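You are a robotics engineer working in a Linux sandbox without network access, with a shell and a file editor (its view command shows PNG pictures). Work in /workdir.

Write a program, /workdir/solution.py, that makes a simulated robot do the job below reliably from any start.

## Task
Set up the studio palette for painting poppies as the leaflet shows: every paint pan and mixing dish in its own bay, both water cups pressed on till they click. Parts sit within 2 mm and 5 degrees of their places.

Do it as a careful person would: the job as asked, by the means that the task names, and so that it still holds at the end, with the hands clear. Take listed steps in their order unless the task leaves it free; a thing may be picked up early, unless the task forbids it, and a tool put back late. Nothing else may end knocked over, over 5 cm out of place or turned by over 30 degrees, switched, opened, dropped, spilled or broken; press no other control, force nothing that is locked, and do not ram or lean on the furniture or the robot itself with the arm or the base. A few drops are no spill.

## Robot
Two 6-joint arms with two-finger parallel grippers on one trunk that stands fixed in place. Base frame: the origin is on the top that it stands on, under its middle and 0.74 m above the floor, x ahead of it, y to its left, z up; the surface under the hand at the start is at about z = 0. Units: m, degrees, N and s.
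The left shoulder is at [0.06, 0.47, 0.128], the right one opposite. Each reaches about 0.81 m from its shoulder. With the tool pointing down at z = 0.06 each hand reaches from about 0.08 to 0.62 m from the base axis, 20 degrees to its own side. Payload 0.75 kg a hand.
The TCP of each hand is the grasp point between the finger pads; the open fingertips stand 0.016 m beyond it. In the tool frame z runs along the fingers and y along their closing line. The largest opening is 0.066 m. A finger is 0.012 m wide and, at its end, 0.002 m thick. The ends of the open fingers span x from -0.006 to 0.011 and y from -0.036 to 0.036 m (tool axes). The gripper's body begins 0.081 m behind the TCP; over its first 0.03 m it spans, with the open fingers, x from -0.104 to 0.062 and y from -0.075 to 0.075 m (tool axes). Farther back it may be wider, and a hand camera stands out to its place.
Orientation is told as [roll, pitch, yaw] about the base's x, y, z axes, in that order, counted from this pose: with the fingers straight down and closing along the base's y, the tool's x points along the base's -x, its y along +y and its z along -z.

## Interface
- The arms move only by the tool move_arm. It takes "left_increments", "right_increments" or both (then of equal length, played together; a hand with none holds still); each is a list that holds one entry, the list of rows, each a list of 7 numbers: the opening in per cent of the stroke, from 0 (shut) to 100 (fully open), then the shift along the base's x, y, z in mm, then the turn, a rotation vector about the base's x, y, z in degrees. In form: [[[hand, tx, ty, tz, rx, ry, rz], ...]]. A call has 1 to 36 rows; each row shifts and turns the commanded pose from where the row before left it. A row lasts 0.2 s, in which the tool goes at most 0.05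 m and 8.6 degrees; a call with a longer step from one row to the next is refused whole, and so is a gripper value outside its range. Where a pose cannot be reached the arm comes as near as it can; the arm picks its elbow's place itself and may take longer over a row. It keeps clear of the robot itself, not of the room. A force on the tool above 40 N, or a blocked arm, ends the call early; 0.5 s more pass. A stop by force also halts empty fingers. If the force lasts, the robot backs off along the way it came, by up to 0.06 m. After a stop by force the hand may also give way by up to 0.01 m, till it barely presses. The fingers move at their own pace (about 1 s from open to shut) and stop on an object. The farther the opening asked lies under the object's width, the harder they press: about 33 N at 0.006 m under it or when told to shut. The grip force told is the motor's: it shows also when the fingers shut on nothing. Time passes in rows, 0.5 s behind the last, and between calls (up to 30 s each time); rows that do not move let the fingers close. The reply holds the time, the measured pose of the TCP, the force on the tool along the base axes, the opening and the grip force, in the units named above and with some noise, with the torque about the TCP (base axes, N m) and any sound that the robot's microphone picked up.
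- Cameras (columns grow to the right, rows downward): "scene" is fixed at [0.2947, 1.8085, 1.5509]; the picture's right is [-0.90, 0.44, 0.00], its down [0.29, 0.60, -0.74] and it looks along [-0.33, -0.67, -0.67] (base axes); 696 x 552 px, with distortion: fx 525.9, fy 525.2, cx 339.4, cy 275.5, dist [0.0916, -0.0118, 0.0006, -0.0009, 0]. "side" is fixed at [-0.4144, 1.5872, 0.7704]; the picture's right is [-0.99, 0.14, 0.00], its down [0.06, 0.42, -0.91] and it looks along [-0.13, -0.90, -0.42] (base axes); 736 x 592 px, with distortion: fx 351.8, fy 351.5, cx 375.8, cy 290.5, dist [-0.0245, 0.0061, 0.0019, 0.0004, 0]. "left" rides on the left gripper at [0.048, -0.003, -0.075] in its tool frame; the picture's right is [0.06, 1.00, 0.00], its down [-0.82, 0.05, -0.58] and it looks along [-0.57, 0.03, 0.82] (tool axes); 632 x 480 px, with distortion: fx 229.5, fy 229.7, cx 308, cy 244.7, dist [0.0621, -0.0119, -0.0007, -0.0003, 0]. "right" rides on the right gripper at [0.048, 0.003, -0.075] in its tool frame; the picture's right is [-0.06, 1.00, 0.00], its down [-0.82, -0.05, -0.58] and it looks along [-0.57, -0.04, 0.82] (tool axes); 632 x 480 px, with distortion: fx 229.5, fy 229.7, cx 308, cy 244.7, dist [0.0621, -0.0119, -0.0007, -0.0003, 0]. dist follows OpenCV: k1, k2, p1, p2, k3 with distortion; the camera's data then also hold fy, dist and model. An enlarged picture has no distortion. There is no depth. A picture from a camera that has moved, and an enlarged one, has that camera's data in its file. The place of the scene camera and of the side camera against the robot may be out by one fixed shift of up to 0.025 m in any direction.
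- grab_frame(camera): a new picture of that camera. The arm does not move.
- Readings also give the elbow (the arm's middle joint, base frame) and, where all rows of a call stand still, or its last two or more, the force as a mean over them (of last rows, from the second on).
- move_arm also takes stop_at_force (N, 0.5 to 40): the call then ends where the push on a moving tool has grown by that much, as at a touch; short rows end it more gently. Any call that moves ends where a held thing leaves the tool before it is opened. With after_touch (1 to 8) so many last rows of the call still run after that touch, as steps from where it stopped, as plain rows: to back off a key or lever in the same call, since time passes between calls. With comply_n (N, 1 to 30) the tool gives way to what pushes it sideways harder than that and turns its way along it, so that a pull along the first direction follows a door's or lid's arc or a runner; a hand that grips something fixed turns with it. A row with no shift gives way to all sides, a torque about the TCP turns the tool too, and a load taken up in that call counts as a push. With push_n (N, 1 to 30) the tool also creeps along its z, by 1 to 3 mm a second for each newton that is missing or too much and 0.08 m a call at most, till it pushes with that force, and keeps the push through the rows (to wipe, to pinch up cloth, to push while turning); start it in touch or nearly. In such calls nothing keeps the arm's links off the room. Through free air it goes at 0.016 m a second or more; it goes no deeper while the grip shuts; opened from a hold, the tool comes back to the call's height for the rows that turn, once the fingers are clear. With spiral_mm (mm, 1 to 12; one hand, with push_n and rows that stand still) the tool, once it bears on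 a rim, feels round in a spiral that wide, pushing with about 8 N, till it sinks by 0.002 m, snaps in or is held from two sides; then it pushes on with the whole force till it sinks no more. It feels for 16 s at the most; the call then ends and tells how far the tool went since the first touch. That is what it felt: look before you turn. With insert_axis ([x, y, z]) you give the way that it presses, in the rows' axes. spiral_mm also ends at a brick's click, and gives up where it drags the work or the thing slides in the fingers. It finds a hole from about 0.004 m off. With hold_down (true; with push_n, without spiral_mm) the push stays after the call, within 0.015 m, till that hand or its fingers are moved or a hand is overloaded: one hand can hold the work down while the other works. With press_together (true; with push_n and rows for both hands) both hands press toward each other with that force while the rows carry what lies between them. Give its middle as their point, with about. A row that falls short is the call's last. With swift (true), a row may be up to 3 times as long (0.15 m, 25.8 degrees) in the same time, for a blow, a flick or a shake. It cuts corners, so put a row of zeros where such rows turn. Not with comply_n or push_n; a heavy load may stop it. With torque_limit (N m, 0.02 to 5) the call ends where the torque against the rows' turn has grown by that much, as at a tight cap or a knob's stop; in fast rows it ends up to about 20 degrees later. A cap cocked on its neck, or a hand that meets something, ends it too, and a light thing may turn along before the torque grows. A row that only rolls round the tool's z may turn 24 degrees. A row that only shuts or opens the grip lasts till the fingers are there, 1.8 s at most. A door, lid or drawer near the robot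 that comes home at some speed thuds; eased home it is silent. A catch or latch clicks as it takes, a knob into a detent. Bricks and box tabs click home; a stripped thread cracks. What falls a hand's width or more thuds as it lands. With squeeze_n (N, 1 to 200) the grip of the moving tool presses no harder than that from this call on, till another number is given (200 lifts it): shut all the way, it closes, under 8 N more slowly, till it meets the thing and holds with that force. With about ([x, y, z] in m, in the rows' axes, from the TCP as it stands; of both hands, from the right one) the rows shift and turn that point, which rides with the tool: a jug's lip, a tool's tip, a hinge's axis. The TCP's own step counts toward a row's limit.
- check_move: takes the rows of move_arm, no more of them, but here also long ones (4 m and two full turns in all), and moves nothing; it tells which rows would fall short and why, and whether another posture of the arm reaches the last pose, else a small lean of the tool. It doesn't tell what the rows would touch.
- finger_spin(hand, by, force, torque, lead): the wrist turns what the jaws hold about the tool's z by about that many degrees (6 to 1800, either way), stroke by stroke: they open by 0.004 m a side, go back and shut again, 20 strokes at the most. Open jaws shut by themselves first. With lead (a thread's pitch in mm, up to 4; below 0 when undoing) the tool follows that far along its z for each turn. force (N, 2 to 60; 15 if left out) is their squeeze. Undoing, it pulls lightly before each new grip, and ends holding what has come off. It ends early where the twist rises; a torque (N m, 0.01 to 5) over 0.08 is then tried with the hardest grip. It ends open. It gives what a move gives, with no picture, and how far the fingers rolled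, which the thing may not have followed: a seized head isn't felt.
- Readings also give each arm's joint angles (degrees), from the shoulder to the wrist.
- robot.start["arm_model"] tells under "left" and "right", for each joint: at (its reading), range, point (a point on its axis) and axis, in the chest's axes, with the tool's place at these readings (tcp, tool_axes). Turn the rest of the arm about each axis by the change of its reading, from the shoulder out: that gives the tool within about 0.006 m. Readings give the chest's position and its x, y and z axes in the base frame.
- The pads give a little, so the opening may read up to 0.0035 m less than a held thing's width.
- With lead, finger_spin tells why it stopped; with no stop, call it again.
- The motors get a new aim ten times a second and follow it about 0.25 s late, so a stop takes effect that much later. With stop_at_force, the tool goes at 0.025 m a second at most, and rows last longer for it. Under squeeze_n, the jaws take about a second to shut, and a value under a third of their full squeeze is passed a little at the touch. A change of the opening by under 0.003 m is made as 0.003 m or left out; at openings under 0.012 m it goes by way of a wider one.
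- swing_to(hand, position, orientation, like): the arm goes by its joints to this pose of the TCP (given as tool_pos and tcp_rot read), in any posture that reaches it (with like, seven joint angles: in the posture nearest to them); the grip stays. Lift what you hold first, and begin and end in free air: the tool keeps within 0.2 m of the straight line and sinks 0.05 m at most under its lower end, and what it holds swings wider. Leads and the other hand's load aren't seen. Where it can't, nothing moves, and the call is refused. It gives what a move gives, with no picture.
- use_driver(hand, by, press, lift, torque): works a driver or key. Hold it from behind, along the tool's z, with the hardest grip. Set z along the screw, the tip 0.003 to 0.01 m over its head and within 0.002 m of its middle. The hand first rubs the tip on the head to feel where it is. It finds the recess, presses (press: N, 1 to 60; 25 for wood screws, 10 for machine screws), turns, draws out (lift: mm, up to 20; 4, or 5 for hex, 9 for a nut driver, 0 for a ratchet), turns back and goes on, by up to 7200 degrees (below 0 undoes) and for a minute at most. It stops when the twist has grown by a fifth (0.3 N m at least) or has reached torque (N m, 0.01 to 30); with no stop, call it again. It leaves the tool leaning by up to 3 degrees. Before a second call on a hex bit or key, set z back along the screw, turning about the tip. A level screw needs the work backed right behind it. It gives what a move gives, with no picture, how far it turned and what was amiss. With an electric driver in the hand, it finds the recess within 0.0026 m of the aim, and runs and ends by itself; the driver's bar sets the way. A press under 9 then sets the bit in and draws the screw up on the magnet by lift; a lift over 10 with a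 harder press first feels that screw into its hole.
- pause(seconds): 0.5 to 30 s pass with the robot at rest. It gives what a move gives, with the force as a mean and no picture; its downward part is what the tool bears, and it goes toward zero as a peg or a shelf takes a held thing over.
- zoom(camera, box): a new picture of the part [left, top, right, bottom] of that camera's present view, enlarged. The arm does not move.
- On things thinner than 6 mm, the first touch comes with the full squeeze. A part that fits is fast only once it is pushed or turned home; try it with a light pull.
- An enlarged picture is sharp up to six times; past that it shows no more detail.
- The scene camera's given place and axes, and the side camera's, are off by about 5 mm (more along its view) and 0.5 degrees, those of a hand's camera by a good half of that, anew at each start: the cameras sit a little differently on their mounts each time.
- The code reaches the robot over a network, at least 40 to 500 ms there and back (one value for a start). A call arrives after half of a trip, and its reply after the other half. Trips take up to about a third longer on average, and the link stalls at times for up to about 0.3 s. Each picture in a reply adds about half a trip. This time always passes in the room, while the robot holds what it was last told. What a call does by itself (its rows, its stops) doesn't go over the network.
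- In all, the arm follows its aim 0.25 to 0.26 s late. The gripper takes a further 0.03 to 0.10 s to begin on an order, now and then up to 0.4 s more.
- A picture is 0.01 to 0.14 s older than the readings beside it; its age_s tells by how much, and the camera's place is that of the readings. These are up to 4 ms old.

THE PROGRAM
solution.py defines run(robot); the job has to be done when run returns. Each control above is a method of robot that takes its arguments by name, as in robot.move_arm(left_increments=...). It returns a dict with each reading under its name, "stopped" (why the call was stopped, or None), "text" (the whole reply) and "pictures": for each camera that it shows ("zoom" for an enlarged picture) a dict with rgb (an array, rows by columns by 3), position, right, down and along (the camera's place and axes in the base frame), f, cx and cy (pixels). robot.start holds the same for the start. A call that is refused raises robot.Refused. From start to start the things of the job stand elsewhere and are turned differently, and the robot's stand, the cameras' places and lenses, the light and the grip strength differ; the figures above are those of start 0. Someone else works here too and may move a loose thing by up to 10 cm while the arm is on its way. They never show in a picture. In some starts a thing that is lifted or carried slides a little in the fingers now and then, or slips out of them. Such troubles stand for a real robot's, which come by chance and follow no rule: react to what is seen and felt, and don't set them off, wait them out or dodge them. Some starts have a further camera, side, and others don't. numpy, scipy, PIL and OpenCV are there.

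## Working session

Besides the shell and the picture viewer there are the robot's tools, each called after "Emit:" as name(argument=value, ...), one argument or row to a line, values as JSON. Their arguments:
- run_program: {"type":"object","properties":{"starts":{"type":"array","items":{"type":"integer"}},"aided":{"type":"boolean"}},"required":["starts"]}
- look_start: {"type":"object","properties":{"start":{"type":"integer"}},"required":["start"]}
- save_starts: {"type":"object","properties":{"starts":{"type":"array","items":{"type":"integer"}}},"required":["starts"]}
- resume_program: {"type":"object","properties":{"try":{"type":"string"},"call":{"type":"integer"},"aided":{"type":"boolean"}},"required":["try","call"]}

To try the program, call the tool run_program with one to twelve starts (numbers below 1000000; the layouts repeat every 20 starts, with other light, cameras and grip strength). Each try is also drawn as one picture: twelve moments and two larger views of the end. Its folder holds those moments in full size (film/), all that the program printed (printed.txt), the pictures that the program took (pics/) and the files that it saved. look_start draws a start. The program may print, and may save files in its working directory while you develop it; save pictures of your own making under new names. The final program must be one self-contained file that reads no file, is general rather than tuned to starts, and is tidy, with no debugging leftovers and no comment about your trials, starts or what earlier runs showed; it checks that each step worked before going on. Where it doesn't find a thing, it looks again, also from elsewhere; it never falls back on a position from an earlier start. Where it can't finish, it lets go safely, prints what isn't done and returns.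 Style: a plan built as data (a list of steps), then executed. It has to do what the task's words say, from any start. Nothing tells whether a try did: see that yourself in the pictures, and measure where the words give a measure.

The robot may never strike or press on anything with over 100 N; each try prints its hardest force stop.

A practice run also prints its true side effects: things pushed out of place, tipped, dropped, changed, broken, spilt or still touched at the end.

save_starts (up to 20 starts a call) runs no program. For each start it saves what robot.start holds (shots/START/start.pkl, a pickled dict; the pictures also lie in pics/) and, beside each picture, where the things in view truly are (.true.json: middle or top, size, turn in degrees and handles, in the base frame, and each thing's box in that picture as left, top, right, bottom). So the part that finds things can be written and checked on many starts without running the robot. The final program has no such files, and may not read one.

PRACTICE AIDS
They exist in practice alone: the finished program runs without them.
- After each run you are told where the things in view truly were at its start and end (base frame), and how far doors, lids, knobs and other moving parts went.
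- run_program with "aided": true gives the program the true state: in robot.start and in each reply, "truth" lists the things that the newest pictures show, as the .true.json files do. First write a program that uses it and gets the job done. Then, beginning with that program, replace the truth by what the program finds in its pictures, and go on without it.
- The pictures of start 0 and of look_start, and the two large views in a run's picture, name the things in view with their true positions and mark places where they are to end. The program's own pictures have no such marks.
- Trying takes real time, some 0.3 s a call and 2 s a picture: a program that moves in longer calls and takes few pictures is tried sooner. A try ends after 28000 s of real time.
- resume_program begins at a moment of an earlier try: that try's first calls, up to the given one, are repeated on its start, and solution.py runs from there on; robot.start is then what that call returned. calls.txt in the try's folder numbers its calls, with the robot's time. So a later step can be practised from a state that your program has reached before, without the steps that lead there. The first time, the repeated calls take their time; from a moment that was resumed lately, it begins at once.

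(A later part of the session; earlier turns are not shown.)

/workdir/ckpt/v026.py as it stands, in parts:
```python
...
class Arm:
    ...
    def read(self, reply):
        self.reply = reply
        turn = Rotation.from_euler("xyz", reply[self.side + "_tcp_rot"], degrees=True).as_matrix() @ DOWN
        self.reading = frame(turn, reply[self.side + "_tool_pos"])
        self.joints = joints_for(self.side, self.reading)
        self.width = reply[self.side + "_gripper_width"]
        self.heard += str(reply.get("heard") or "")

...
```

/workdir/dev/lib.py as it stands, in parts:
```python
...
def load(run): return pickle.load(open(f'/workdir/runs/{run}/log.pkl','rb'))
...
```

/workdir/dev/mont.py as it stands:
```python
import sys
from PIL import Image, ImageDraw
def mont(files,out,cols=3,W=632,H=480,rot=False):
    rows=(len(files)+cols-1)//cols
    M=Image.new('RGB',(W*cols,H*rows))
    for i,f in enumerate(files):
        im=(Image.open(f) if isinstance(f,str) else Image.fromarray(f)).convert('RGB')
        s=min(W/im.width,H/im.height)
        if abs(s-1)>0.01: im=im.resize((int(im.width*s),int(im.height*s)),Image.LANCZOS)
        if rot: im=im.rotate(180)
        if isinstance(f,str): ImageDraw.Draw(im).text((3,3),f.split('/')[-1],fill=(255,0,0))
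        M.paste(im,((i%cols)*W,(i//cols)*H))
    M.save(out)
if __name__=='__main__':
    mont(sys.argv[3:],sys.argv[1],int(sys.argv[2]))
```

```bash
cd /workdir; sed -n 260,500p dev/p7_job.py; cat dev/p8_run.py dev/hooks.py dev/build.sh dev/summ.py
```

```text
        for part in self.parts:
            if part.pose is not None:
                where &= ~area(part.pose, part.footprint(), 0.012)
        clutter = find_clutter(views, table, where)
        self.fixed = np.maximum(room, clutter)
        tall = GROUND[(clutter > 0.08) & (np.abs(GROUND[..., 1]) < 0.55)]
        if len(tall):
            views = views + self.look_round(tall[np.argmin(np.abs(tall[:, 1]))] + [0, 0.04, 0.05], 0.13, 0.33, 6)
            self.fixed = np.maximum(room, find_clutter(views, Chart(views, 0), where))

    def look_from(self, arm, pose):
        arm.opening = STROKE
        self.travel(arm, pose)
        return arm

    def look_round(self, point, radius, height, count, field=None):
        """Pictures of a point from a ring of places above it; enlarged, if the radius of their field is given."""
        relief, looks = self.relief(), []
        for bearing in np.arange(count) * 2 * math.pi / count:
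            eye = rz(bearing) @ [radius, 0, height] + point * [1, 1, 0]
            options = [(arm, raised(arm, eyeing(eye, point, yaw * DEG, arm.camera), 0))
                       for arm in self.arms for yaw in range(0, 360, 20)]
            costs = [strain(arm, pose, relief, STROKE) + abs(arm.solve(pose)[5]) / 2
                     + 30 * np.linalg.norm((pose @ arm.camera)[:3, 3] - eye) + (arm is not self.busy) / 2
                     for arm, pose in options]
            if min(costs) < 6:
                looks.append(options[np.argmin(costs)])
        looks.sort(key=lambda look: look[0] is not self.busy)
        return [self.look_from(*look).look_at(point, field) if field else self.look_from(*look).look() for look in looks]

    def search(self, part):
        """Look for a part, first round the place where it was last known, then over the whole table."""
        if part.pose is not None:
            self.locate(part, self.look_round(part.pose[:3, 3], 0.08, 0.3, 5))
        if not part.sure:
            self.locate(part, [self.look_from(arm, lookout(arm, *place)).look()
                               for arm, place in itertools.product(self.arms, LOOKOUTS)])

    def locate(self, part, views):
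        """Note where these views show a part. Unless it is on the bare table, look at it from close by as well."""
        best, others = Fit(None), [other.top(other.pose) for other in self.parts if other.sure]
        for height in (0, 0.012, 0.024):
            pose = find_parts(Chart(views, height + 0.016), self.parts, self.ground, self.palette).get(part) if views else None
            if pose is not None:
                fit = part.measure(sorted(views, key=lambda view: apart(view.pose, pose))[:5], shift(z=height) @ pose)
                top = part.top(fit.pose)
                if (fit.share > max(0.65, best.share) and abs(top[2] - part.size[2] - height) < 9 * MM
                        and all(np.linalg.norm(top - other) > 8 * MM for other in others)):
                    best = fit
        if best.share and self.relief(part).heights[area(best.pose, part.footprint(), 4 * MM)].any():
            best = part.measure(self.look_round(part.top(best.pose), 0.07, 0.19, 4, part.radius + 0.02), best.pose)
        if best.share > 0.5:
            on_table = part.corners(best.pose)[:, 2].max() < part.size[2] + 4.5 * MM
            part.seated = part.rests(best.pose, part.seat(self.palette))
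            part.pose, part.sure = flat(best.pose) if on_table and not part.seated else best.pose, True
            part.clicked = part.clicked and part.seated

    def follow_palette(self, views, near):
        """Measure in these views where the palette is. Tells whether it is close to near."""
        sights = [sight for view in views for sight in palette_sights(view, self.parts, near)]
        fit = track(sights, near, LYING, [4 * MM, 3 * MM, 2 * MM, MM, 0.6 * MM])
        if fit.share < 0.6 or fit.count < 60:
            return False
        self.palette = flat(fit.pose)
        for part in self.parts:
            if part.seated:
                part.pose = part.seat(self.palette)
        return True

    def watch_palette(self):
        """Measure anew where the palette is, from higher up if it has been moved. Tells whether it has stayed."""
        arm, before = self.busy, self.palette
        for climb in (0, 0.05, 0.08):
            self.rise(arm.pose[2, 3] + climb)
            view, near = arm.look().without([self.hold.part.corners(self.hold.pose)] if self.hold else []), before
            if climb:
                near = flat(find_palette(view, self.parts, before, (0.13, 0.13), np.arange(-48, 49, 3) * DEG).pose)
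            if self.follow_palette([view], near):
                return not climb and apart(before, self.palette) < 8 * MM
        raise Trouble("the palette is not in sight")

    def check_seats(self):
        """Look over the palette from all sides, and note which parts have got out of their seats."""
        views = self.look_round(self.palette[:3, 3], 0.09, 0.25, 5)
        if not self.follow_palette(views, self.palette):
            self.watch_palette()
        for part in self.parts:
            if part.seated:
                fit = part.fit(views, [part.pose], FALLEN, [3 * MM, 2 * MM, MM, 0.6 * MM])
                part.sure = part.seated = fit.share > 0.5 and part.rests(fit.pose, part.pose)

    # ---- handling a part

    def seat(self, part):
        """Bring a part to its place on the palette, and with it any earlier one that has got out of its place."""
        for _ in range(10):
            due = [other for other in self.parts[:self.parts.index(part) + 1] if not other.seated]
            if self.hold:
                self.deliver()
            elif not due:
                return
            elif any(other.sure for other in due):
                self.take(max((other for other in due if other.sure), key=lambda other: other.pose[2, 3]))
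                self.deliver()
            else:
                for other in due:
                    self.search(other)
                if not any(other.sure for other in due):
                    raise Trouble(f"the {due[0].name} is not in sight")
        raise Trouble(f"the {part.name} keeps coming back to the table")

    def take(self, part):
        """Take up the part or, where no hand gets at it, a loose part next to it that is to be put aside."""
        loose = [other for other in self.parts if other.sure and not other.seated and apart(other.pose, part.pose) < 0.11]
        for other in sorted(loose, key=lambda other: apart(other.pose, part.pose)):
            choice = choose_grip(other, other.seat(self.palette), self.arms, self.relief(other))
            if choice:
                self.grasp(other, *choice)
                self.hold.chances = 0 if other is not part else 1 if part.pose[2, 3] else 2
                return self.busy.line(self.hold.grip.over(other.pose, CARRY), step=0.01, rest=1)
        part.sure = False
        raise Trouble(f"no hand can take the {part.name} to its place")

    def grasp(self, part, grip, pose, grips):
        """Look at the part from above, where it is thought to have that pose, and close the fingers on it."""
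        arm = grip.arm
        arm.opening = grip.opening
        self.travel(arm, grip.over(pose, HOVER))
        fit = part.find(arm.look_at(part.top(pose), part.radius + 0.025), pose)
        part.sure = part.seated = False
        if fit.share < 0.5:
            raise Trouble(f"the {part.name} is not where it was")
        part.pose = fit.pose
        part.misses.append(grip)
        above, tool = grip.over(part.pose, part.size[2] - part.tip + 6 * MM), grip.over(part.pose, 0)
        arm.line(above, step=0.012)
        arm.settle(above, 1.5 * MM, 3 * MM)
        arm.line(tool, step=0.005)
        if not arm.settle(tool, 2.5 * MM, 1.3 * MM, 3) and not arm.settle(tool, 3.5 * MM, 2 * MM, 1):
            raise Trouble(f"the fingers did not get down beside the {part.name}")
        arm.fingers(0, squeeze_n=part.squeeze)
        self.hold, part.misses = Hold(part, grip, grips), []

    def deliver(self):
        """Carry the held part to its seat or, where this grip cannot do that, to a spot for another grip."""
        hold = self.hold
        part, seat, relief = hold.part, hold.part.seat(self.palette), self.relief(hold.part)
        effort, pose = onward(part, seat, [hold.grip], relief, [])[hold.grip]
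        if effort > REGRIP:
            effort, pose = onward(part, seat, hold.grips, relief, bare_spots(part, relief))[hold.grip]
        if effort == math.inf or hold.chances <= 0:
            self.put_aside()
            return self.check_seats()
        if pose[2, 3] == 0:
            return self.put_aside(pose)
        self.travel(hold.arm, hold.tool(shift(z=CARRY) @ pose))
        hold.check()
        pose = inverse(self.palette) @ pose
        if self.watch_palette():
            if isinstance(part, Cup):
                hold.slip_on(self.palette @ pose)
            else:
                hold.ease_in(self.palette @ pose, relief)
            self.release(part.floor)
            self.inspect(part)

    def put_aside(self, pose=None):
        """Set the held part down on the bare table: at that pose, or else where it is easiest."""
        hold = self.hold
        if pose is None:
            relief = self.relief(hold.part)
            options = [efforts(hold.part, spot, [hold.grip], relief)[hold.grip] for spot in bare_spots(hold.part, relief)]
            effort, pose = min(options, key=lambda option: option[0], default=(math.inf, None))
            if effort == math.inf:
                pose = flat(hold.part.pose)
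        self.travel(hold.arm, hold.tool(shift(z=CARRY) @ pose))
        if hold.chances >= 0:
            hold.check()
        self.release(0, hold.set_down(pose))

    def release(self, floor, sure=True):
        """Open the fingers a little and draw them up."""
        hold, arm = self.hold, self.hold.arm
        hold.part.pose, hold.part.sure, self.hold = flat(hold.pose, floor), sure, None
        arm.fingers(hold.grip.width + 6 * MM)
        hold.part.clicked = arm.clicked
        self.rise(arm.pose[2, 3] + HOVER)

    def inspect(self, part):
        """See that the part lies in its place."""
        self.watch_palette()
        seat = part.seat(self.palette)
        fit = part.find(self.busy.look_at(part.top(seat), part.radius + 0.02), seat)
        if fit.share < 0.5 or apart(fit.pose, seat) > part.play or (fit.pose - seat)[2, 3] > 4.5 * MM:
            part.sure = False
            raise Trouble(f"the {part.name} does not lie in its place")
        part.seated, part.on_palette = True, inverse(self.palette) @ fit.pose

    def press(self, cup):
        """Take hold of a cup that stands on its peg and press it, unless it has clicked already."""
        self.seat(cup)
        if cup.clicked:
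            return
        grips = [Grip(arm, cup, 0, tilt) for arm in self.arms for tilt in TILTS]
        options = efforts(cup, cup.seat(self.palette), grips, self.relief(cup))
        grip = min(grips, key=lambda option: options[option][0] + abs(option.tilt) / 10
                   + 2 * sum(map(option.resembles, cup.misses)))
        self.grasp(cup, grip, options[grip][1], grips)
        grip.arm.press()
        self.release(cup.floor)
        self.inspect(cup)
        if not cup.clicked:
            cup.misses.append(grip)
            raise Trouble(f"the {cup.name} does not click")

    def review(self):
        """Look over the whole palette, and put back whatever has got out of its place."""
        self.seat(self.parts[-1])
        self.check_seats()
        for cup in self.parts:
            if isinstance(cup, Cup):
                self.press(cup)


TRIES = 8


def carry_out(robot, job, step, *arguments):
    """Do one step, getting over troubles on the way. Tells whether it is done."""
    for _ in range(TRIES):
        try:
            if job.troubled:
                job.recover()
            step(*arguments)
            return True
        except (Trouble, robot.Refused) as trouble:
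            job.troubled = True
            print("Trouble:", trouble)
    return False


def run(robot):
    job = Job(robot)
    plan = [("find the palette and its parts", job.get_bearings)]
    for part in job.parts:
        plan.append((f"put the {part.name} in its place", job.seat, part))
        if isinstance(part, Cup):
            plan.append((f"press the {part.name} till it clicks", job.press, part))
    plan.append(("look over the finished palette", job.review))
    for done, (_, *step) in enumerate(plan):
        if not carry_out(robot, job, *step):
            print("Not done:", "; ".join(title for title, *_ in plan[done:]))
            break
    carry_out(robot, job, job.clear_hands)

# ---- development only
import resource, pickle, time, traceback, builtins
LOG = []; TRACE = []
np.set_printoptions(suppress=True, linewidth=200)
def fmt(x):
    if isinstance(x, (np.ndarray, list, tuple)) and len(x) and isinstance(x[0], (float, np.floating)): return '[' + ' '.join(f'{v:.1f}' for v in x) + ']'
    return f'{x:.2f}' if isinstance(x, (float, np.floating)) else str(x)
def trace(*a): TRACE.append(f'{S.get("robot").n if S.get("robot") else 0:4d} ' + ' '.join(map(fmt, a)))
def note(*a): trace(*a); print(TRACE[-1])
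def mmdeg(M): return to_vector(M) / ([MM] * 3 + [DEG] * 3)
S = {}
class Logged:
    def __init__(s, robot):
        s._r = robot; s.start = robot.start; s.Refused = robot.Refused; s.truth = {}; s.n = 0; s.pics = 0; S['robot'] = s
        for t in robot.start.get('truth') or []: s.truth[t['name']] = t
    def __getattr__(s, name):
        def call(**k):
            r = getattr(s._r, name)(**k); s.n += 1; s.pics += len(r.get('pictures') or {}); s.last = r
            LOG.append(dict(n=s.n, name=name, k=k, r={a: b for a, b in r.items() if a not in ('pictures', 'text')}))
            if r.get('stopped'): note('STOPPED', r['stopped'][:70], np.array(r['left_force']), np.array(r['right_force']), r.get('heard'))
            if r.get('heard'): trace('heard', r['heard'])
            return r
        return call
def wrapm(cls, name, after):
    f = getattr(cls, name)
    def g(self, *a, **k):
        r = f(self, *a, **k); after(self, r, *a, **k); return r
    setattr(cls, name, g)
def wrapf(name, after):
    f = globals()[name]
    def g(*a, **k):
        r = f(*a, **k); after(r, *a, **k); return r
    globals()[name] = g
def _look(arm, v, box=None):
    r = S['robot'].last; p = dict(list(r['pictures'].values())[0]); ok, j = cv2.imencode('.png', p['rgb']); p['rgb'] = j.tobytes(); job = S['job']
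    v.n = S['robot'].n; st = traceback.extract_stack(limit=7)
    LOG.append(dict(name='view', n=v.n, pic=p, zoom=box is not None, side=arm.side, pose=v.pose, tool=v.tool, joints=v.joints, tint=arm.tint, by=[f.name for f in st], truth=r.get('truth'),
                    palette=job.palette, parts=[(q.pose, q.seated) for q in job.parts], hold=job.hold and (job.hold.part.name, job.hold.inside), cal=(arm.base, arm.errors, arm.mount, arm.camera)))
wrapm(Arm, 'look', _look)
def _fit(part, f, views, guesses, slack, reaches):
    view = views[0]
    trace('   fit', part.name, f.count, f.share, mmdeg(inverse(guesses[0]) @ f.pose)); LOG.append(dict(name='fit', n=getattr(view, 'n', 0), part=part.name, pose=f.pose, share=f.share, guesses=guesses, slack=slack))
wrapm(Part, 'fit', _fit)
def _bring(h, r, *poses, **k):
    trace('   bring', (inverse(poses[-1]) @ h.pose)[:3, 3] / MM, mmdeg(inverse(poses[-1]) @ h.pose)[3:], 'z', h.pose[2, 3] / MM - h.part.floor / MM, 'F', np.array(h.arm.reply[h.arm.side + '_force']))
wrapm(Hold, 'bring', _bring)
wrapm(Hold, '__init__', lambda h, r, *a: trace('  held', mmdeg(h.grip.tool @ h.inside), 'w', h.arm.width / MM))
_check = Hold.check
def __check(h):
    a = h.inside; _check(h)
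    if a is not h.inside: trace('  SLID', h.part.name, mmdeg(inverse(a) @ h.inside), 'w', h.arm.width / MM)
Hold.check = __check
wrapm(Arm, 'push', lambda a, r, load: trace('   load', load, a.pose[:3, 3] / MM, 'F', np.array(a.reply[a.side + '_force']), 'w', a.width / MM))
def _follow(a, r, path, rest=2, touching=False):
    e = a.pose[:3, 3] - a.tool(path[-1])[:3, 3]
    if touching and 'press' in [f.name for f in traceback.extract_stack(limit=5)]: trace('   touch', e / MM, a.pose[:3, 3] / MM, 'F', np.array(a.reply[a.side + '_force']), 'w', a.width / MM)
    elif not touching and np.linalg.norm(e) > 4 * MM: trace('   MISS', a.side, e / MM, (a.joints - path[-1]) / DEG)
    elif not touching and S.get('all'): trace('     free', e / MM)
wrapm(Arm, 'follow', _follow)
wrapm(Arm, 'settle', lambda a, r, pose, *b: trace('   settle', r, (a.pose - pose)[:3, 3] / MM))
S['all'] = False
wrapm(Arm, 'calibrate', lambda a, r, sights, pal: len(sights) > 4 and trace('cal', a.side, len(sights), r[1], a.errors / DEG, mmdeg(r[0])))
wrapf('choose_grip', lambda r, part, *a: trace('nogrip', part.name) if r is None else trace('grip', part.name, r[0].arm.side, r[0].tilt, r[0].width / MM, r[0].plain, mmdeg(r[1])))
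_track = track
def track(sights, pose, slack, reaches):
    f = _track(sights, pose, slack, reaches)
    if traceback.extract_stack(limit=2)[0].name in ('follow_palette',): trace('   palette', f.count, f.share, mmdeg(inverse(pose) @ f.pose))
    return f
def truth_of(part, pose):
    ts = [t for e in LOG[-40:] if e['name'] == 'view' for t in e['truth'] or [] if (part.name.split()[0] if not isinstance(part, Cup) else 'cup') in t['name']][::-1]
    t = min(ts[:2] if isinstance(part, Cup) else ts[:1], key=lambda t: np.linalg.norm(np.subtract(t['centre'], pose[:3, 3])), default=None)
    return t and f"true {t['centre']} yaw {t['yaw']} tilt {t['tilt']}"
def _located(job, r, part, views):
    if not part.sure: return note('  NOT FOUND', part.name, len(views), truth_of(part, part.pose if part.pose is not None else np.eye(4)))
    note('  found', part.name, len(views), apply(part.pose, [0, 0, part.size[2] / 2]) / MM, yaw_of(part.pose) / DEG, lean_of(part.pose) / DEG, 'seated' * int(part.seated), truth_of(part, part.pose))
wrapm(Job, 'locate', _located)
wrapm(Job, 'check_seats', lambda job, r: trace('seats', sum(p.seated for p in job.parts)))
wrapm(Part, 'rests', lambda p, r, pose, seat: trace('   rests', p.name, r, np.linalg.norm(p.top(inverse(seat) @ pose)[:2]) / MM, apply(inverse(seat) @ pose, p.footprint())[:, 2].max() / MM))
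wrapm(Job, 'chart', lambda job, r, views: LOG.append(dict(name='fixed', fixed=job.fixed.astype(np.float16), palette=job.palette, parts=[q.pose for q in job.parts])))
_init = Job.__init__
def __init(self, robot): S['job'] = self; _init(self, robot)
Job.__init__ = __init
_trouble = Trouble.__init__
def __trouble(self, text): _trouble(self, text); trace('TROUBLE', text)
Trouble.__init__ = __trouble
_run = run
def run(robot):
    robot = Logged(robot); t0 = time.time()
    try: _run(robot)
    except Exception: note(traceback.format_exc()[-900:])
    finally:
        note('END seated', sum(p.seated for p in S['job'].parts), 'pics', robot.pics, 't', robot.last.get('t'), 'real', time.time() - t0, 'MB', resource.getrusage(resource.RUSAGE_SELF).ru_maxrss // 1000, 'cpu', time.process_time())
        pickle.dump(LOG, open('log.pkl', 'wb')); open('trace.txt', 'w').write('\n'.join(TRACE) + '\n')
#!/bin/sh
cd /workdir; cat dev/p[0-9]_*.py "$@" > solution.py; python3 -m py_compile solution.py; python3 -m pyflakes solution.py 2>/dev/null | head
exec(open('/workdir/dev/lib.py').read())
import re
def endstate(L):
    T={}
    for e in [e for e in L if e['name']=='view'][-6:]:
        for t in e['truth'] or []: T[t['name']+(str(np.round(np.array(t['centre'][:2])/.03)) if 'cup' in t['name'] else '')]=t
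    if 'studio palette' not in T: return 'no truth'
    t=T['studio palette']; pal=level(*t['centre'][:2],t['yaw']*DEG); bad=[]; worst=0
    for p in leaflet_parts():
        c=[t for k,t in T.items() if (p.name.split()[0] if not isinstance(p,Cup) else 'cup') in k]; want=apply(p.seat(pal),[0,0,p.size[2]/2])
        t=min(c,key=lambda t:np.linalg.norm(t['centre']-want),default=None)
        if t is None: bad.append(p.name+'?'); continue
        d=t['centre']-want; worst=max(worst,np.hypot(*d[:2]))
        if np.hypot(*d[:2])>2.6*MM or abs(d[2])>.6*MM or t['tilt']>2 or abs(wrap(t['yaw']*DEG-yaw_of(pal),p.period*DEG))>(2.5 if p.period>20 else 99)*DEG: bad.append(p.name)
    return f'OK {worst/MM:.1f}' if not bad else 'BAD '+','.join(bad)
for d in sorted(sum((glob.glob(f'/workdir/runs/{a}*') for a in sys.argv[1:]),[])):
    run=os.path.basename(d); L=load(run); tr=open(d+'/trace.txt').read().split('\n')
    sl=[round(float(l.split('[')[1].split()[2]),1) for l in tr if 'SLID' in l]
    F=max(np.linalg.norm(e['r'][s+'_force']) for e in L if 'r' in e and 'left_force' in e['r'] for s in('left','right'))
    ins=[];k=0
    for l in tr:
        if 'bring' in l: k+=1
        if ' grip ' in l or 'END' in l: ins+=[k]*(k>0); k=0
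    loads=[tr[i+1].split()[2] if 'load' in tr[i+1] else '?' for i,l in enumerate(tr) if 'heard' in l and 'snap' in l]
    print(run,f'L{int(run.split("start")[1])%20}',endstate(L),'slid',sl,'F',round(F),'brings',''.join(np.base_repr(min(k,35),36) for k in ins),'click',loads,'miss',sum('MISS' in l for l in tr),
          'rest',max([float(l.split()[-1]) for l in tr if 'rests' in l],default=0),[l.split('TROUBLE')[1][:40] for l in tr if 'TROUBLE' in l][:6])
```

```bash
cd /workdir; grep -n "grip \|TROUBLE\|SLID\|found\|NOT FOUND\|cal " runs/027_start47/trace.txt | head -80; cat dev/lib.py
```

```text
1:  28 cal right 5 [0.7 0.5 0.9 0.8 0.8] [0.0 -0.3 -0.1 -0.5 1.4 1.0] [385.5 70.2 0.0 -0.0 -0.0 -179.0]
2:  30 cal right 6 [0.7 0.7 1.2 0.8 1.2 0.9] [0.0 -0.2 -0.2 -0.5 1.5 1.0] [385.6 70.4 0.0 -0.0 -0.0 -179.0]
3:  32 cal right 7 [0.7 0.7 1.1 0.7 0.9 1.4 1.6] [0.0 -0.3 -0.2 -0.5 1.5 1.0] [385.6 70.4 0.0 -0.0 -0.0 -178.9]
5:  59 cal left 5 [2.5 0.8 1.3 1.5 1.8] [0.0 0.1 -0.1 2.3 -3.4 4.8] [405.4 75.7 0.0 -0.0 -0.0 -177.9]
6:  61 cal left 6 [2.6 1.8 1.1 1.5 1.8 1.1] [0.0 0.2 -0.0 2.3 -3.5 4.9] [405.4 75.5 0.0 -0.0 -0.0 -177.9]
7:  63 cal left 7 [2.6 1.7 1.5 1.5 1.8 1.2 0.5] [0.0 0.1 -0.0 2.3 -3.5 4.9] [405.2 75.6 0.0 -0.0 -0.0 -177.9]
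8:  74 grip scarlet pan right -35 36.00 True [384.0 -268.0 0.0 0.0 0.0 42.0]
33: 103 grip rose pan left -24 36.00 True [176.0 218.0 0.0 0.0 0.0 -72.0]
35: 107 TROUBLE the rose pan is not where it was
40: 118   found rose pan 5 [161.6 160.9 8.0] 112.80 0.00  true [0.156, 0.16, 0.008] yaw -67.0 tilt 0
41: 118 grip rose pan left -24 36.00 True [161.6 160.9 0.0 0.0 0.0 -67.2]
65: 146 grip sienna pan left -12 36.00 True [486.0 272.0 0.0 0.0 0.0 78.0]
82: 166 grip orange pan right 10 36.00 True [304.0 -70.0 0.0 0.0 0.0 114.0]
130: 211 TROUBLE the orange pan does not go into its bay
173: 248 TROUBLE the orange pan does not go into its bay
188: 269 grip orange pan left 10 36.00 True [159.6 -39.4 0.0 0.0 0.0 29.9]
205: 287 grip lemon pan left -12 36.00 True [484.0 362.0 0.0 0.0 0.0 -54.0]
228: 310 grip grey pan right -12 26.00 True [584.0 -318.0 0.0 0.0 0.0 126.0]
241: 326 grip grey pan left -12 36.00 True [160.1 -40.0 0.0 -0.0 -0.0 -150.2]
258: 347 grip ultramarine pan right 0 36.00 True [500.0 -384.0 0.0 0.0 0.0 90.0]
271: 363 grip ultramarine pan left 0 36.00 True [160.0 -40.9 0.0 0.0 0.0 29.7]
288: 384 grip turquoise pan left 0 36.00 True [260.0 280.0 0.0 0.0 0.0 168.0]
305: 403 grip sap green pan left 0 36.00 True [232.0 350.0 0.0 0.0 0.0 -12.0]
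327: 426 grip violet pan left 0 36.00 True [192.0 48.0 0.0 0.0 0.0 138.0]
344: 444 grip plain dish left 10 56.00 True [388.0 278.0 0.0 0.0 0.0 -72.0]
361: 463 grip divided dish right 10 56.00 True [468.0 -182.0 0.0 0.0 0.0 24.0]
374: 478 grip divided dish left 0 56.00 True [190.0 0.5 0.0 0.0 0.0 0.1]
383: 489   SLID divided dish [-0.6 0.1 -1.9 0.0 0.0 0.0] w 55.00
398: 503 TROUBLE the divided dish does not lie in its place
402: 528   found divided dish 5 [382.1 71.6 19.2] -178.64 5.80  true [0.375, 0.069, 0.018] yaw -179.0 tilt 4
403: 528 grip divided dish left 0 56.00 True [382.9 71.7 11.2 9.0 0.4 -178.4]
420: 547 grip first water cup right 10 42.00 True [176.0 -254.0 0.0 0.0 0.0 150.0]
440: 573 grip second water cup left -24 42.00 True [634.0 250.0 0.0 0.0 0.0 120.0]
515: 666   found first water cup 5 [302.1 30.5 32.9] -14.14 0.35 seated true [0.294, 0.028, 0.032] yaw -13.0 tilt 0
import sys,pickle,time,json,glob,os
exec(''.join(open(f).read() for f in sorted(glob.glob('/workdir/dev/p[0-9]_*.py'))))
np.set_printoptions(suppress=True,linewidth=250,precision=2)
sys.path.insert(0,'/workdir/dev')
from mont import mont
ALL=pickle.load(open('/workdir/dev/layouts.pkl','rb'))
def load(run): return pickle.load(open(f'/workdir/runs/{run}/log.pkl','rb'))
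def tpose(n,name):
    t=[t for t in ALL[n%20] if t['name'].startswith(name)][0]; return level(*t['centre'][:2],t['yaw']*DEG)
def mmdeg(M): return to_vector(M)/([MM]*3+[DEG]*3)
def shots(run):
    L=load(run); out=[]
    for i,e in enumerate(L):
        if e['name']=='note' and 'view' in e:
            k=i
            while 'pictures' not in L[k].get('r',{}) or not L[k]['r']['pictures']: k-=1
            v=View(list(L[k]['r']['pictures'].values())[0]); v.pose=e['view']; v.tool=e.get('tool'); e=dict(e); e['v']=v; e['run']=run; out.append(e)
    return out
def survey_views(run,kinds=('calib','survey')):
    L=load(run); cal={e['cal'][0]:e['cal'] for e in L if 'cal' in e}; pal=[e['pal'] for e in L if 'cal' in e][-1]; out=[]
    for e in shots(run):
        if e['what'] in kinds:
            s,base,err,mount,cam=cal[e['side']]; v=e['v']
            if 'joints' in e: v.tool=base@tool_at(s,e['joints']+err); v.pose=v.tool@cam@mount
            out.append(v)
    return out,pal
RUNS12=[f'012_start{n}' for n in (0,2,3,7,9,11,16,19)]
def prepared(run):
    V,pal=survey_views(run); L=load(run); sides=[e['side'] for e in shots(run) if e['what'] in('calib','survey')]
    for s in set(sides):
        W=[v for v,t in zip(V,sides) if t==s]; tint=table_tint(W)
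        for v in W: v.tint=tint
    n=int(run.split('start')[1]); g=pal@inverse(tpose(n,'studio'))
    return V,pal,[(t['name'],g@level(*t['centre'][:2],t['yaw']*DEG)) for t in ALL[n%20]]
def picture(ch): return np.ascontiguousarray((np.exp(ch.colour)*150*ch.valid[...,None]).clip(0,255).astype(np.uint8).transpose(1,0,2)[::-1,::-1])

def moves(run):
    """per side: list of (n, commanded joints per row, measured joints at the end, force)"""
    L=load(run); aim={}; out={'left':[],'right':[]}
    def reading(r,s): return frame(Rotation.from_euler('xyz',r[s+'_tcp_rot'],degrees=True).as_matrix()@DOWN,r[s+'_tool_pos'])
    for e in L:
        if e['name']=='swing_to':
            s=e['k']['hand']; aim[s]=frame(Rotation.from_euler('xyz',e['k']['orientation'],degrees=True).as_matrix()@DOWN,e['k']['position']); out[s].append((e['n'],np.array([joints_for(s,aim[s])]),joints_for(s,reading(e['r'],s)),e['r'][s+'_force'],e['r']['t']))
        if e['name']=='move_arm':
            s='left' if 'left_increments' in e['k'] else 'right'; Q=[]
            for row in e['k'][s+'_increments'][0]:
                aim[s]=frame(Rotation.from_rotvec(row[4:],degrees=True).as_matrix()@aim[s][:3,:3],aim[s][:3,3]+np.array(row[1:4])*MM); Q.append(joints_for(s,aim[s]))
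            out[s].append((e['n'],np.array(Q),joints_for(s,reading(e['r'],s)),e['r'][s+'_force'],e['r']['t']))
            if e['r']['stopped']: aim[s]=reading(e['r'],s)
    return out

def scatter(x,y,c=None,title='',W=320,H=260,lines=False):
    x,y=np.asarray(x,float),np.asarray(y,float); im=np.full((H,W,3),255,np.uint8)
    x0,x1,y0,y1=x.min(),x.max()+1e-9,min(y.min(),0),max(y.max(),0)+1e-9
    P=lambda a,b:(int(40+(a-x0)/(x1-x0)*(W-50)),int(H-20-(b-y0)/(y1-y0)*(H-45)))
    cv2.line(im,P(x0,0),P(x1,0),(150,150,150))
    for i in range(len(x)):
        k=0 if c is None else c[i]; cv2.circle(im,P(x[i],y[i]),3,(220,0,0) if k>.3 else (0,0,220) if k<-.3 else (120,120,120),-1)
        if lines and i: cv2.line(im,P(x[i-1],y[i-1]),P(x[i],y[i]),(180,180,180))
    T=lambda s,p:cv2.putText(im,s,p,cv2.FONT_HERSHEY_SIMPLEX,.4,(0,0,0),1,cv2.LINE_AA)
    T(title,(45,12)); T(f'{y1:.2f}',(0,28)); T(f'{y0:.2f}',(0,H-20)); T(f'{x0:.2f}',(35,H-5)); T(f'{x1:.2f}',(W-45,H-5))
    return im

def views_of(run):
    out={}
    for e in load(run):
        if e['name']=='view':
            p=dict(e['pic']); p['rgb']=cv2.imdecode(np.frombuffer(p['rgb'],np.uint8),1); v=View(p,masked=not e['zoom'])
            v.pose,v.tool,v.joints,v.tint,v.e=e['pose'],e['tool'],e['joints'],e['tint'],e; out[e['n']]=v
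    return out
def view_of(L,n):
    e=[e for e in L if e['name']=='view' and e['n']==n][0]
    p=dict(e['pic']); p['rgb']=cv2.imdecode(np.frombuffer(p['rgb'],np.uint8),1); v=View(p,masked=not e['zoom'])
    v.pose,v.tool,v.joints,v.tint,v.e=e['pose'],e['tool'],e['joints'],e['tint'],e; return v
def show(run,ns,path='v/a.png',cols=3,W=520,H=395,marks=True):
    L=load(run); ims=[]; P={p.name:p for p in leaflet_parts()}
    for n in ns:
        v=view_of(L,n); im=np.ascontiguousarray(v.rgb.astype(np.uint8))
        for f,c in zip([e for e in L if e['name']=='fit' and e['n']==n],((0,255,0),(255,0,255),(0,255,255))):
            for u in v.pixels(apply(f['pose'],P[f['part']].rim.points))[::2] if marks else []: cv2.circle(im,(int(u[0]*8),int(u[1]*8)),8,c,-1,cv2.LINE_AA,3)
        cv2.putText(im,f'{run} {n} {v.e["by"][-4]}',(5,18),cv2.FONT_HERSHEY_SIMPLEX,.6,(255,255,0),2); ims.append(im)
    mont(ims,path,cols,W=W,H=H)
```

```bash
cd /workdir; sed -n 82,135p runs/027_start47/trace.txt | cut -c1-170; echo ...; sed -n 374,420p runs/027_start47/trace.txt | cut -c1-170
```

```text
 166 grip orange pan right 10 36.00 True [304.0 -70.0 0.0 0.0 0.0 114.0]
 170    fit orange pan 92 1.00 [-0.3 0.3 1.3 0.0 -0.2 -1.5]
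 171    settle True [-0.2 -0.1 1.4]
 172    settle True [-0.0 0.8 -0.3]
 174    fit orange pan 92 1.00 [0.2 0.9 -0.3 0.0 -0.4 -0.3]
 174    fit orange pan 92 1.00 [0.2 -0.0 -0.3 0.0 -0.0 0.0]
 174   held [-0.6 1.3 3.6 -0.4 -0.2 -0.2] w 35.10
 177    fit orange pan 92 1.00 [-0.1 -0.0 0.0 0.0 0.0 -0.0]
 177    fit orange pan 92 1.00 [-0.1 -0.0 0.0 0.0 0.1 -0.0]
 178    palette 400 0.98 [-0.2 -0.3 0.2 0.0 0.1 -0.1]
 179    bring [0.0 -1.6 -2.0] [-0.0 0.1 0.2] z 10.18 F [2.0 3.6 3.9]
 181    settle True [1.1 -0.3 0.3]
 182    bring [-0.8 -0.1 2.7] [0.1 0.0 0.1] z 6.78 F [-0.3 -2.0 9.1]
 183    bring [-2.2 1.6 1.4] [-0.0 0.3 0.1] z 3.08 F [-3.9 -5.3 5.6]
 184    bring [0.9 -0.3 2.7] [0.0 -0.2 0.1] z 2.24 F [-1.9 -3.8 9.2]
 185    bring [0.9 -0.3 4.2] [0.0 -0.2 0.1] z 2.24 F [-0.8 -2.7 10.0]
 186    fit orange pan 92 1.00 [-0.0 -0.0 -0.0 -0.0 0.0 -0.0]
 186    fit orange pan 92 1.00 [-0.1 -0.0 -0.0 -0.0 0.1 -0.0]
 187    bring [-2.8 2.5 1.5] [0.3 -0.0 0.2] z 3.25 F [2.3 6.8 -3.7]
 188    bring [0.6 0.4 2.9] [0.2 0.2 -0.1] z 2.44 F [0.6 1.0 5.8]
 189    bring [0.7 0.5 4.2] [0.2 -0.4 -0.1] z 2.24 F [5.5 11.3 12.1]
 190    fit orange pan 92 1.00 [-0.0 -0.0 -0.1 -0.0 0.0 -0.0]
 190    fit orange pan 92 1.00 [-0.1 -0.0 -0.0 -0.0 0.1 -0.0]
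 191    bring [-4.8 4.2 1.2] [0.4 -0.0 0.4] z 3.24 F [1.1 3.4 -5.1]
 192    bring [1.1 -0.6 2.8] [0.2 0.1 0.0] z 2.34 F [-10.4 -17.7 4.5]
 193    bring [1.2 -0.5 4.2] [0.2 -0.0 -0.1] z 2.24 F [1.2 1.3 11.5]
 194    fit orange pan 92 1.00 [-0.0 -0.0 -0.0 -0.0 0.0 -0.0]
 194    fit orange pan 92 1.00 [-0.1 -0.0 -0.0 0.0 0.1 -0.0]
 195    bring [-0.0 0.4 -0.1] [-0.0 0.1 -0.2] z 12.95 F [1.2 2.0 -7.4]
 196    bring [0.3 -0.2 -2.0] [-0.2 0.3 0.2] z 10.41 F [-10.2 -18.3 -0.9]
 197    settle True [-0.4 0.5 0.0]
 198    bring [0.1 0.8 2.6] [-0.0 -0.3 0.1] z 6.52 F [3.8 11.1 10.7]
 199    bring [1.2 -1.4 1.7] [-0.1 -0.2 -0.4] z 3.33 F [5.1 7.7 -3.6]
 200    bring [-0.3 0.8 3.2] [0.3 -0.1 -0.0] z 2.73 F [5.1 9.1 -3.2]
 201    bring [-0.0 0.9 4.6] [0.5 -0.2 -0.1] z 2.62 F [6.9 12.3 12.0]
 202    fit orange pan 92 1.00 [-0.0 -0.0 -0.0 0.0 0.0 -0.0]
 202    fit orange pan 92 1.00 [-0.1 -0.0 -0.0 0.0 0.0 -0.0]
 203    bring [2.9 -2.4 1.5] [-0.2 0.0 -0.1] z 3.34 F [-1.9 -3.0 6.6]
 204    bring [-0.8 0.5 3.1] [0.3 -0.0 0.1] z 2.63 F [6.0 9.6 -2.9]
 205    bring [-0.4 0.3 4.4] [0.1 -0.1 0.1] z 2.44 F [-11.6 -19.4 5.7]
 206    fit orange pan 92 1.00 [-0.0 -0.0 -0.0 0.0 0.0 -0.0]
 206    fit orange pan 92 1.00 [-0.1 -0.0 -0.0 0.0 0.0 -0.0]
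 207    bring [4.6 -3.6 1.3] [-0.2 0.0 -0.1] z 3.24 F [-1.6 -4.9 5.7]
 208    bring [-0.8 0.5 3.1] [0.3 -0.0 0.0] z 2.63 F [4.6 7.4 -3.1]
 209    bring [-0.5 0.5 4.4] [0.3 -0.1 -0.0] z 2.43 F [-6.7 -10.2 5.9]
 210    fit orange pan 92 1.00 [-0.0 -0.0 -0.0 0.0 0.0 -0.0]
 210    fit orange pan 92 1.00 [-0.1 -0.0 -0.0 0.0 0.1 -0.0]
 211    bring [0.7 0.5 -0.5] [0.0 0.1 0.1] z 12.54 F [2.7 3.9 -6.8]
 211 TROUBLE the orange pan does not go into its bay
 214    fit orange pan 92 1.00 [-0.1 -0.0 0.0 0.0 0.0 -0.0]
 214    fit orange pan 92 1.00 [-0.1 -0.0 0.0 0.0 0.1 -0.0]
 215    palette 404 1.00 [-0.3 -0.1 0.5 -0.0 0.1 -0.0]
 216    bring [-1.0 -1.6 -2.9] [-0.2 0.4 -0.1] z 9.42 F [-1.5 -2.7 2.9]
 217    settle True [0.6 -0.6 -0.7]
...
 478 grip divided dish left 0 56.00 True [190.0 0.5 0.0 0.0 0.0 0.1]
 481    fit divided dish 286 0.98 [-1.7 0.5 -0.3 -0.1 0.2 0.1]
 482    settle True [1.0 0.5 -0.3]
 483    settle True [-0.3 0.3 -0.6]
 485    fit divided dish 280 1.00 [0.2 -0.2 -0.1 -0.0 0.1 -0.0]
 485    fit divided dish 253 0.99 [0.3 -0.0 -0.3 -0.0 0.0 0.1]
 485   held [0.2 -0.6 1.1 -0.1 0.0 -0.1] w 55.00
 489    fit divided dish 280 0.73 [-1.7 0.0 0.0 -0.2 -0.0 0.1]
 489    fit divided dish 253 0.76 [-1.4 -0.0 0.6 -0.1 -1.2 0.1]
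 489   SLID divided dish [-0.6 0.1 -1.9 0.0 0.0 0.0] w 55.00
 490    palette 210 0.75 [0.3 0.4 -0.4 0.1 -0.1 -0.1]
 491    bring [0.5 0.2 0.2] [-0.1 -0.3 -0.0] z 13.86 F [-9.9 12.5 -1.9]
 491    settle True [-0.4 -0.2 0.2]
 492    bring [0.2 0.2 1.0] [0.2 -0.1 -0.1] z 4.94 F [0.3 -0.6 4.4]
 493    bring [-4.0 -3.1 1.9] [-0.1 0.3 0.1] z 3.70 F [11.2 -12.2 -0.5]
 494    bring [-0.6 0.9 4.3] [0.3 0.5 0.2] z 3.76 F [10.6 -13.4 0.4]
 495    bring [-0.6 0.8 5.6] [0.4 0.5 -0.0] z 3.55 F [4.4 -5.6 14.8]
 496    fit divided dish 280 0.79 [-0.1 -0.1 0.8 0.0 -0.0 -0.0]
 496    fit divided dish 280 0.78 [0.0 -0.0 0.6 -0.0 -0.7 0.0]
 497    bring [-5.2 -3.9 1.7] [-0.2 0.2 -0.3] z 3.54 F [-9.3 14.4 5.6]
 498    bring [-1.4 0.8 3.9] [0.4 0.5 -0.2] z 3.35 F [10.6 -13.1 0.0]
 499    bring [-0.9 0.8 3.3] [0.2 0.4 -0.3] z 1.30 F [-0.7 1.3 8.6]
 502    palette 254 0.79 [-0.1 0.0 -0.8 0.1 -0.1 0.1]
 503    fit divided dish 286 0.56 [-2.5 0.6 0.8 -0.0 0.2 -1.1]
 503 TROUBLE the divided dish does not lie in its place
 517    fit divided dish 1188 0.86 [-2.5 -0.7 -0.7 0.4 5.1 -1.9]
 528    fit divided dish 959 0.73 [-0.5 -0.8 -0.2 -0.5 0.7 0.2]
 528    rests divided dish False 2.73 8.43
 528   found divided dish 5 [382.1 71.6 19.2] -178.64 5.80  true [0.375, 0.069, 0.018] yaw -179.0 tilt 4
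 528 grip divided dish left 0 56.00 True [382.9 71.7 11.2 9.0 0.4 -178.4]
 530    fit divided dish 286 0.88 [0.6 -0.1 -0.4 0.0 0.0 0.1]
 531    settle True [-0.7 0.4 -1.0]
 532    settle True [0.4 0.6 -0.9]
 534    fit divided dish 253 0.79 [-0.1 0.3 -0.6 0.0 0.0 0.1]
 534    fit divided dish 253 0.69 [-1.2 0.1 -0.8 -0.0 0.0 -0.1]
 534   held [0.6 -0.7 1.4 -0.1 0.1 -0.3] w 55.00
 537    fit divided dish 280 0.75 [0.1 0.2 -0.6 -0.1 0.0 -0.1]
 537    fit divided dish 280 0.73 [0.6 0.0 0.1 -0.1 -2.1 -0.1]
 538    palette 216 0.75 [0.3 0.3 -0.6 0.1 -0.1 -0.1]
 539    bring [0.8 1.1 -0.6] [-0.1 -0.3 -0.1] z 13.14 F [12.3 -14.3 -1.7]
 540    settle True [0.6 -0.1 -1.1]
 541    bring [-0.7 -0.2 3.1] [0.0 0.2 0.2] z 7.11 F [2.9 -3.9 12.1]
 542    bring [-1.3 -0.2 2.0] [0.1 -0.0 -0.0] z 3.58 F [-9.2 11.1 3.3]
 543    bring [-0.2 -0.0 1.7] [-0.0 0.2 0.1] z 1.20 F [-10.9 11.5 2.2]
 546    palette 256 0.80 [-0.3 -0.1 -0.7 0.1 -0.1 0.0]
 547    fit divided dish 286 0.93 [-0.1 0.4 -0.2 0.1 0.2 -0.0]
 547 grip first water cup right 10 42.00 True [176.0 -254.0 0.0 0.0 0.0 150.0]
```

```bash
cd /workdir; cat runs/02[4-7]*/trace.txt | grep " held " | python3 -c "
import sys,numpy as np
a=np.array([[float(x) for x in l.split('[')[1].split(']')[0].split()] for l in sys.stdin])
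print(len(a)); print(np.percentile(a[:,2],[0,1,5,25,50,75,95,99,100]).round(1)); print(np.sort(a[:,2])[-12:], np.sort(a[:,2])[:8])
"; python3 - <<'E'
exec(open('/workdir/dev/lib.py').read())
L=load('027_start47')
for e in L:
    if 'r' in e and 168<=e['n']<=175 and e['name']=='move_arm':
        print(e['n'],e['r']['t'],np.array(e['r']['right_tool_pos'])*1000,e['r']['right_force'],e['r']['right_gripper_width']); print(np.array(e['k']['right_increments'][0]))
E
```

```text
168 406.8 [ 318.3 -439.7  303.7] [0.2, 0.5, 0.6] 0.042Traceback (most recent call last):
  File "<string>", line 3, in <module>
    a=np.array([[float(x) for x in l.split('[')[1].split(']')[0].split()] for l in sys.stdin])
                                   ~~~~~~~~~~~~^^^
IndexError: list index out of range
Traceback (most recent call last):
  File "<stdin>", line 5, in <module>
KeyError: 'right_increments'
```

```bash
cd /workdir; cat runs/02[4-7]*/trace.txt | grep " held \[" | python3 -c "
import sys,numpy as np
a=np.array([[float(x) for x in l.split('[')[1].split(']')[0].split()] for l in sys.stdin])
print(len(a)); print(np.percentile(a[:,2],[0,1,5,25,50,75,95,99,100]).round(1)); print(np.sort(a[:,2])[-12:], np.sort(a[:,2])[:8])
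"; python3 - <<'E'
exec(open('/workdir/dev/lib.py').read())
L=load('027_start47')
for e in L:
    if 'r' in e and 171<=e['n']<=175 and e['name']=='move_arm' and 'right_increments' in e['k']:
        print(e['n'],e['r']['t'],np.array(e['r']['right_tool_pos'])*1000,e['r']['right_force'],e['r']['right_gripper_width']); print(np.array(e['k']['right_increments'][0]))
E
```

```text
295
[-1.2 -1.1 -0.8 -0.2  0.3  0.9  2.   3.5  5.2]
[2.1 2.4 2.5 2.5 2.8 2.8 3.2 3.4 3.5 3.6 4.1 5.2] [-1.2 -1.1 -1.1 -1.1 -1.  -1.  -1.  -1. ]
171 416.3 [293.9 -67.9  39.8] [0.4, 0.5, 5.2] 0.046
[[ 69.7  -2.8  -3.8 -14.5  -0.8   0.6  -0.5]
 [ 69.7   0.2   0.4 -10.1   0.1  -0.1  -0.5]
 [ 69.7   0.1   0.3 -10.4   0.    0.   -0.4]
 [ 69.7   0.1   0.4 -10.4   0.1  -0.   -0.4]
 [ 69.7   0.   -0.   -0.   -0.   -0.    0. ]
 [ 69.7   0.   -0.   -0.   -0.   -0.    0. ]]
172 417.9 [294.1 -67.1  24.6] [1.2, 1.4, 4.4] 0.046
[[69.7 -0.4 -0.6 -4.8 -0.2  0.1  0.1]
 [69.7  0.1  0.1 -4.5  0.1 -0.1  0. ]
 [69.7  0.3  0.3 -4.7  0.1 -0.1  0. ]
 [69.7 -0.   0.   0.  -0.   0.   0. ]
 [69.7 -0.   0.   0.  -0.   0.   0. ]]
173 419.9 [293.2 -68.8  21.8] [-4.2, -5.7, 0.9] 0.0351
[[0. 0. 0. 0. 0. 0. 0.]
 [0. 0. 0. 0. 0. 0. 0.]
 [0. 0. 0. 0. 0. 0. 0.]
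 [0. 0. 0. 0. 0. 0. 0.]]
175 421.8 [294.6 -67.2  54.4] [0.4, 1.3, -7.5] 0.0351
[[ 0.   3.3  3.5 21.8  1.4 -1.1  0. ]
 [ 0.   0.1  0.1  8.4  0.  -0.1  0. ]
 [ 0.   0.   0.   8.3  0.1 -0.   0.1]
 [ 0.   0.1  0.   8.4  0.1 -0.1 -0. ]
 [ 0.  -0.   0.  -0.  -0.   0.  -0. ]]
```

```bash
cd /workdir; ls shots | tr '\n' ' '; ls shots/0 shots/0/pics; python3 -c "
import json;d=json.load(open('shots/0/pics/000_scene.true.json'));print(type(d));
L=d if isinstance(d,list) else d.get('things',d)
for t in L: print(t)
" | cut -c1-260; ls v | tr '\n' ' '
```

```text
0 1 10 11 12 13 14 15 16 17 18 19 2 3 4 5 6 7 8 9 shots/0:
pics
start.pkl

shots/0/pics:
000_left.json
000_left.png
000_left.true.json
000_right.json
000_right.png
000_right.true.json
000_scene.json
000_scene.png
000_scene.true.json
000_side.json
000_side.png
000_side.true.json
<class 'dict'>
{'name': 'studio palette', 'centre': [0.383, 0.02, 0.01], 'size': [0.246, 0.176, 0.02], 'yaw': -2.0, 'tilt': 0, 'foot_top_z': [0.0, 0.02], 'box': [95, 276, 164, 322]}
{'name': 'scarlet paint pan', 'centre': [0.199, -0.344, 0.008], 'size': [0.026, 0.036, 0.016], 'yaw': -144.0, 'tilt': 0, 'foot_top_z': [0.0, 0.016], 'box': [152, 232, 162, 239]}
{'name': 'rose paint pan', 'centre': [0.302, 0.255, 0.008], 'size': [0.026, 0.036, 0.016], 'yaw': 39.0, 'tilt': 0, 'foot_top_z': [0.0, 0.016], 'box': [157, 324, 169, 334]}
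{'name': 'sienna paint pan', 'centre': [0.296, 0.326, 0.008], 'size': [0.026, 0.036, 0.016], 'yaw': 23.0, 'tilt': 0, 'foot_top_z': [0.0, 0.016], 'box': [162, 335, 174, 347]}
{'name': 'orange paint pan', 'centre': [0.244, -0.195, 0.008], 'size': [0.026, 0.036, 0.016], 'yaw': -149.0, 'tilt': 0, 'foot_top_z': [0.0, 0.016], 'box': [149, 253, 158, 262]}
{'name': 'lemon paint pan', 'centre': [0.272, -0.11, 0.008], 'size': [0.026, 0.036, 0.016], 'yaw': -76.0, 'tilt': 0, 'foot_top_z': [0.0, 0.016], 'box': [145, 266, 156, 275]}
{'name': 'grey paint pan', 'centre': [0.483, -0.426, 0.008], 'size': [0.026, 0.036, 0.016], 'yaw': -149.0, 'tilt': 0, 'foot_top_z': [0.0, 0.016], 'box': [83, 238, 94, 247]}
{'name': 'ultramarine paint pan', 'centre': [0.438, -0.232, 0.008], 'size': [0.026, 0.036, 0.016], 'yaw': 16.0, 'tilt': 0, 'foot_top_z': [0.0, 0.016], 'box': [101, 260, 111, 269]}
{'name': 'turquoise paint pan', 'centre': [0.2, 0.058, 0.008], 'size': [0.026, 0.036, 0.016], 'yaw': -175.0, 'tilt': 0, 'foot_top_z': [0.0, 0.016], 'box': [172, 285, 182, 295]}
{'name': 'sap green paint pan', 'centre': [0.397, 0.176, 0.008], 'size': [0.026, 0.036, 0.016], 'yaw': 149.0, 'tilt': 0, 'foot_top_z': [0.0, 0.016], 'box': [127, 319, 138, 329]}
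{'name': 'violet paint pan', 'centre': [0.3, -0.171, 0.008], 'size': [0.026, 0.036, 0.016], 'yaw': 82.0, 'tilt': 0, 'foot_top_z': [0.0, 0.016], 'box': [136, 260, 146, 268]}
{'name': 'plain mixing dish', 'centre': [0.414, 0.266, 0.008], 'size': [0.082, 0.056, 0.016], 'yaw': 44.0, 'tilt': 0, 'foot_top_z': [0.0, 0.016], 'box': [119, 330, 145, 352]}
{'name': 'divided mixing dish', 'centre': [0.514, -0.333, 0.008], 'size': [0.082, 0.056, 0.016], 'yaw': -85.0, 'tilt': 0, 'foot_top_z': [0.0, 0.016], 'box': [75, 248, 91, 264]}
{'name': 'clip-on water cup', 'centre': [0.442, 0.38, 0.019], 'size': [0.042, 0.042, 0.038], 'yaw': 118.0, 'tilt': 0, 'foot_top_z': [0.0, 0.038], 'box': [122, 356, 136, 371]}
{'name': 'clip-on water cup', 'centre': [0.371, -0.144, 0.019], 'size': [0.042, 0.042, 0.038], 'yaw': 65.0, 'tilt': 0, 'foot_top_z': [0.0, 0.038], 'box': [118, 265, 131, 277]}
{'name': 'palette leaflet', 'centre': [0.635, 0.029, 0.133], 'size': [0.42, 0.193, 0.265], 'yaw': -89.0, 'tilt': 0, 'foot_top_z': [0.0, 0.265], 'box': [13, 241, 96, 368]}
11.txt 8.txt a.png b.png c.png lay.png m_left_0.png m_left_1.png m_right_0.png m_right_1.png m_scene_0.png m_scene_1.png o1.txt o2.txt 
```

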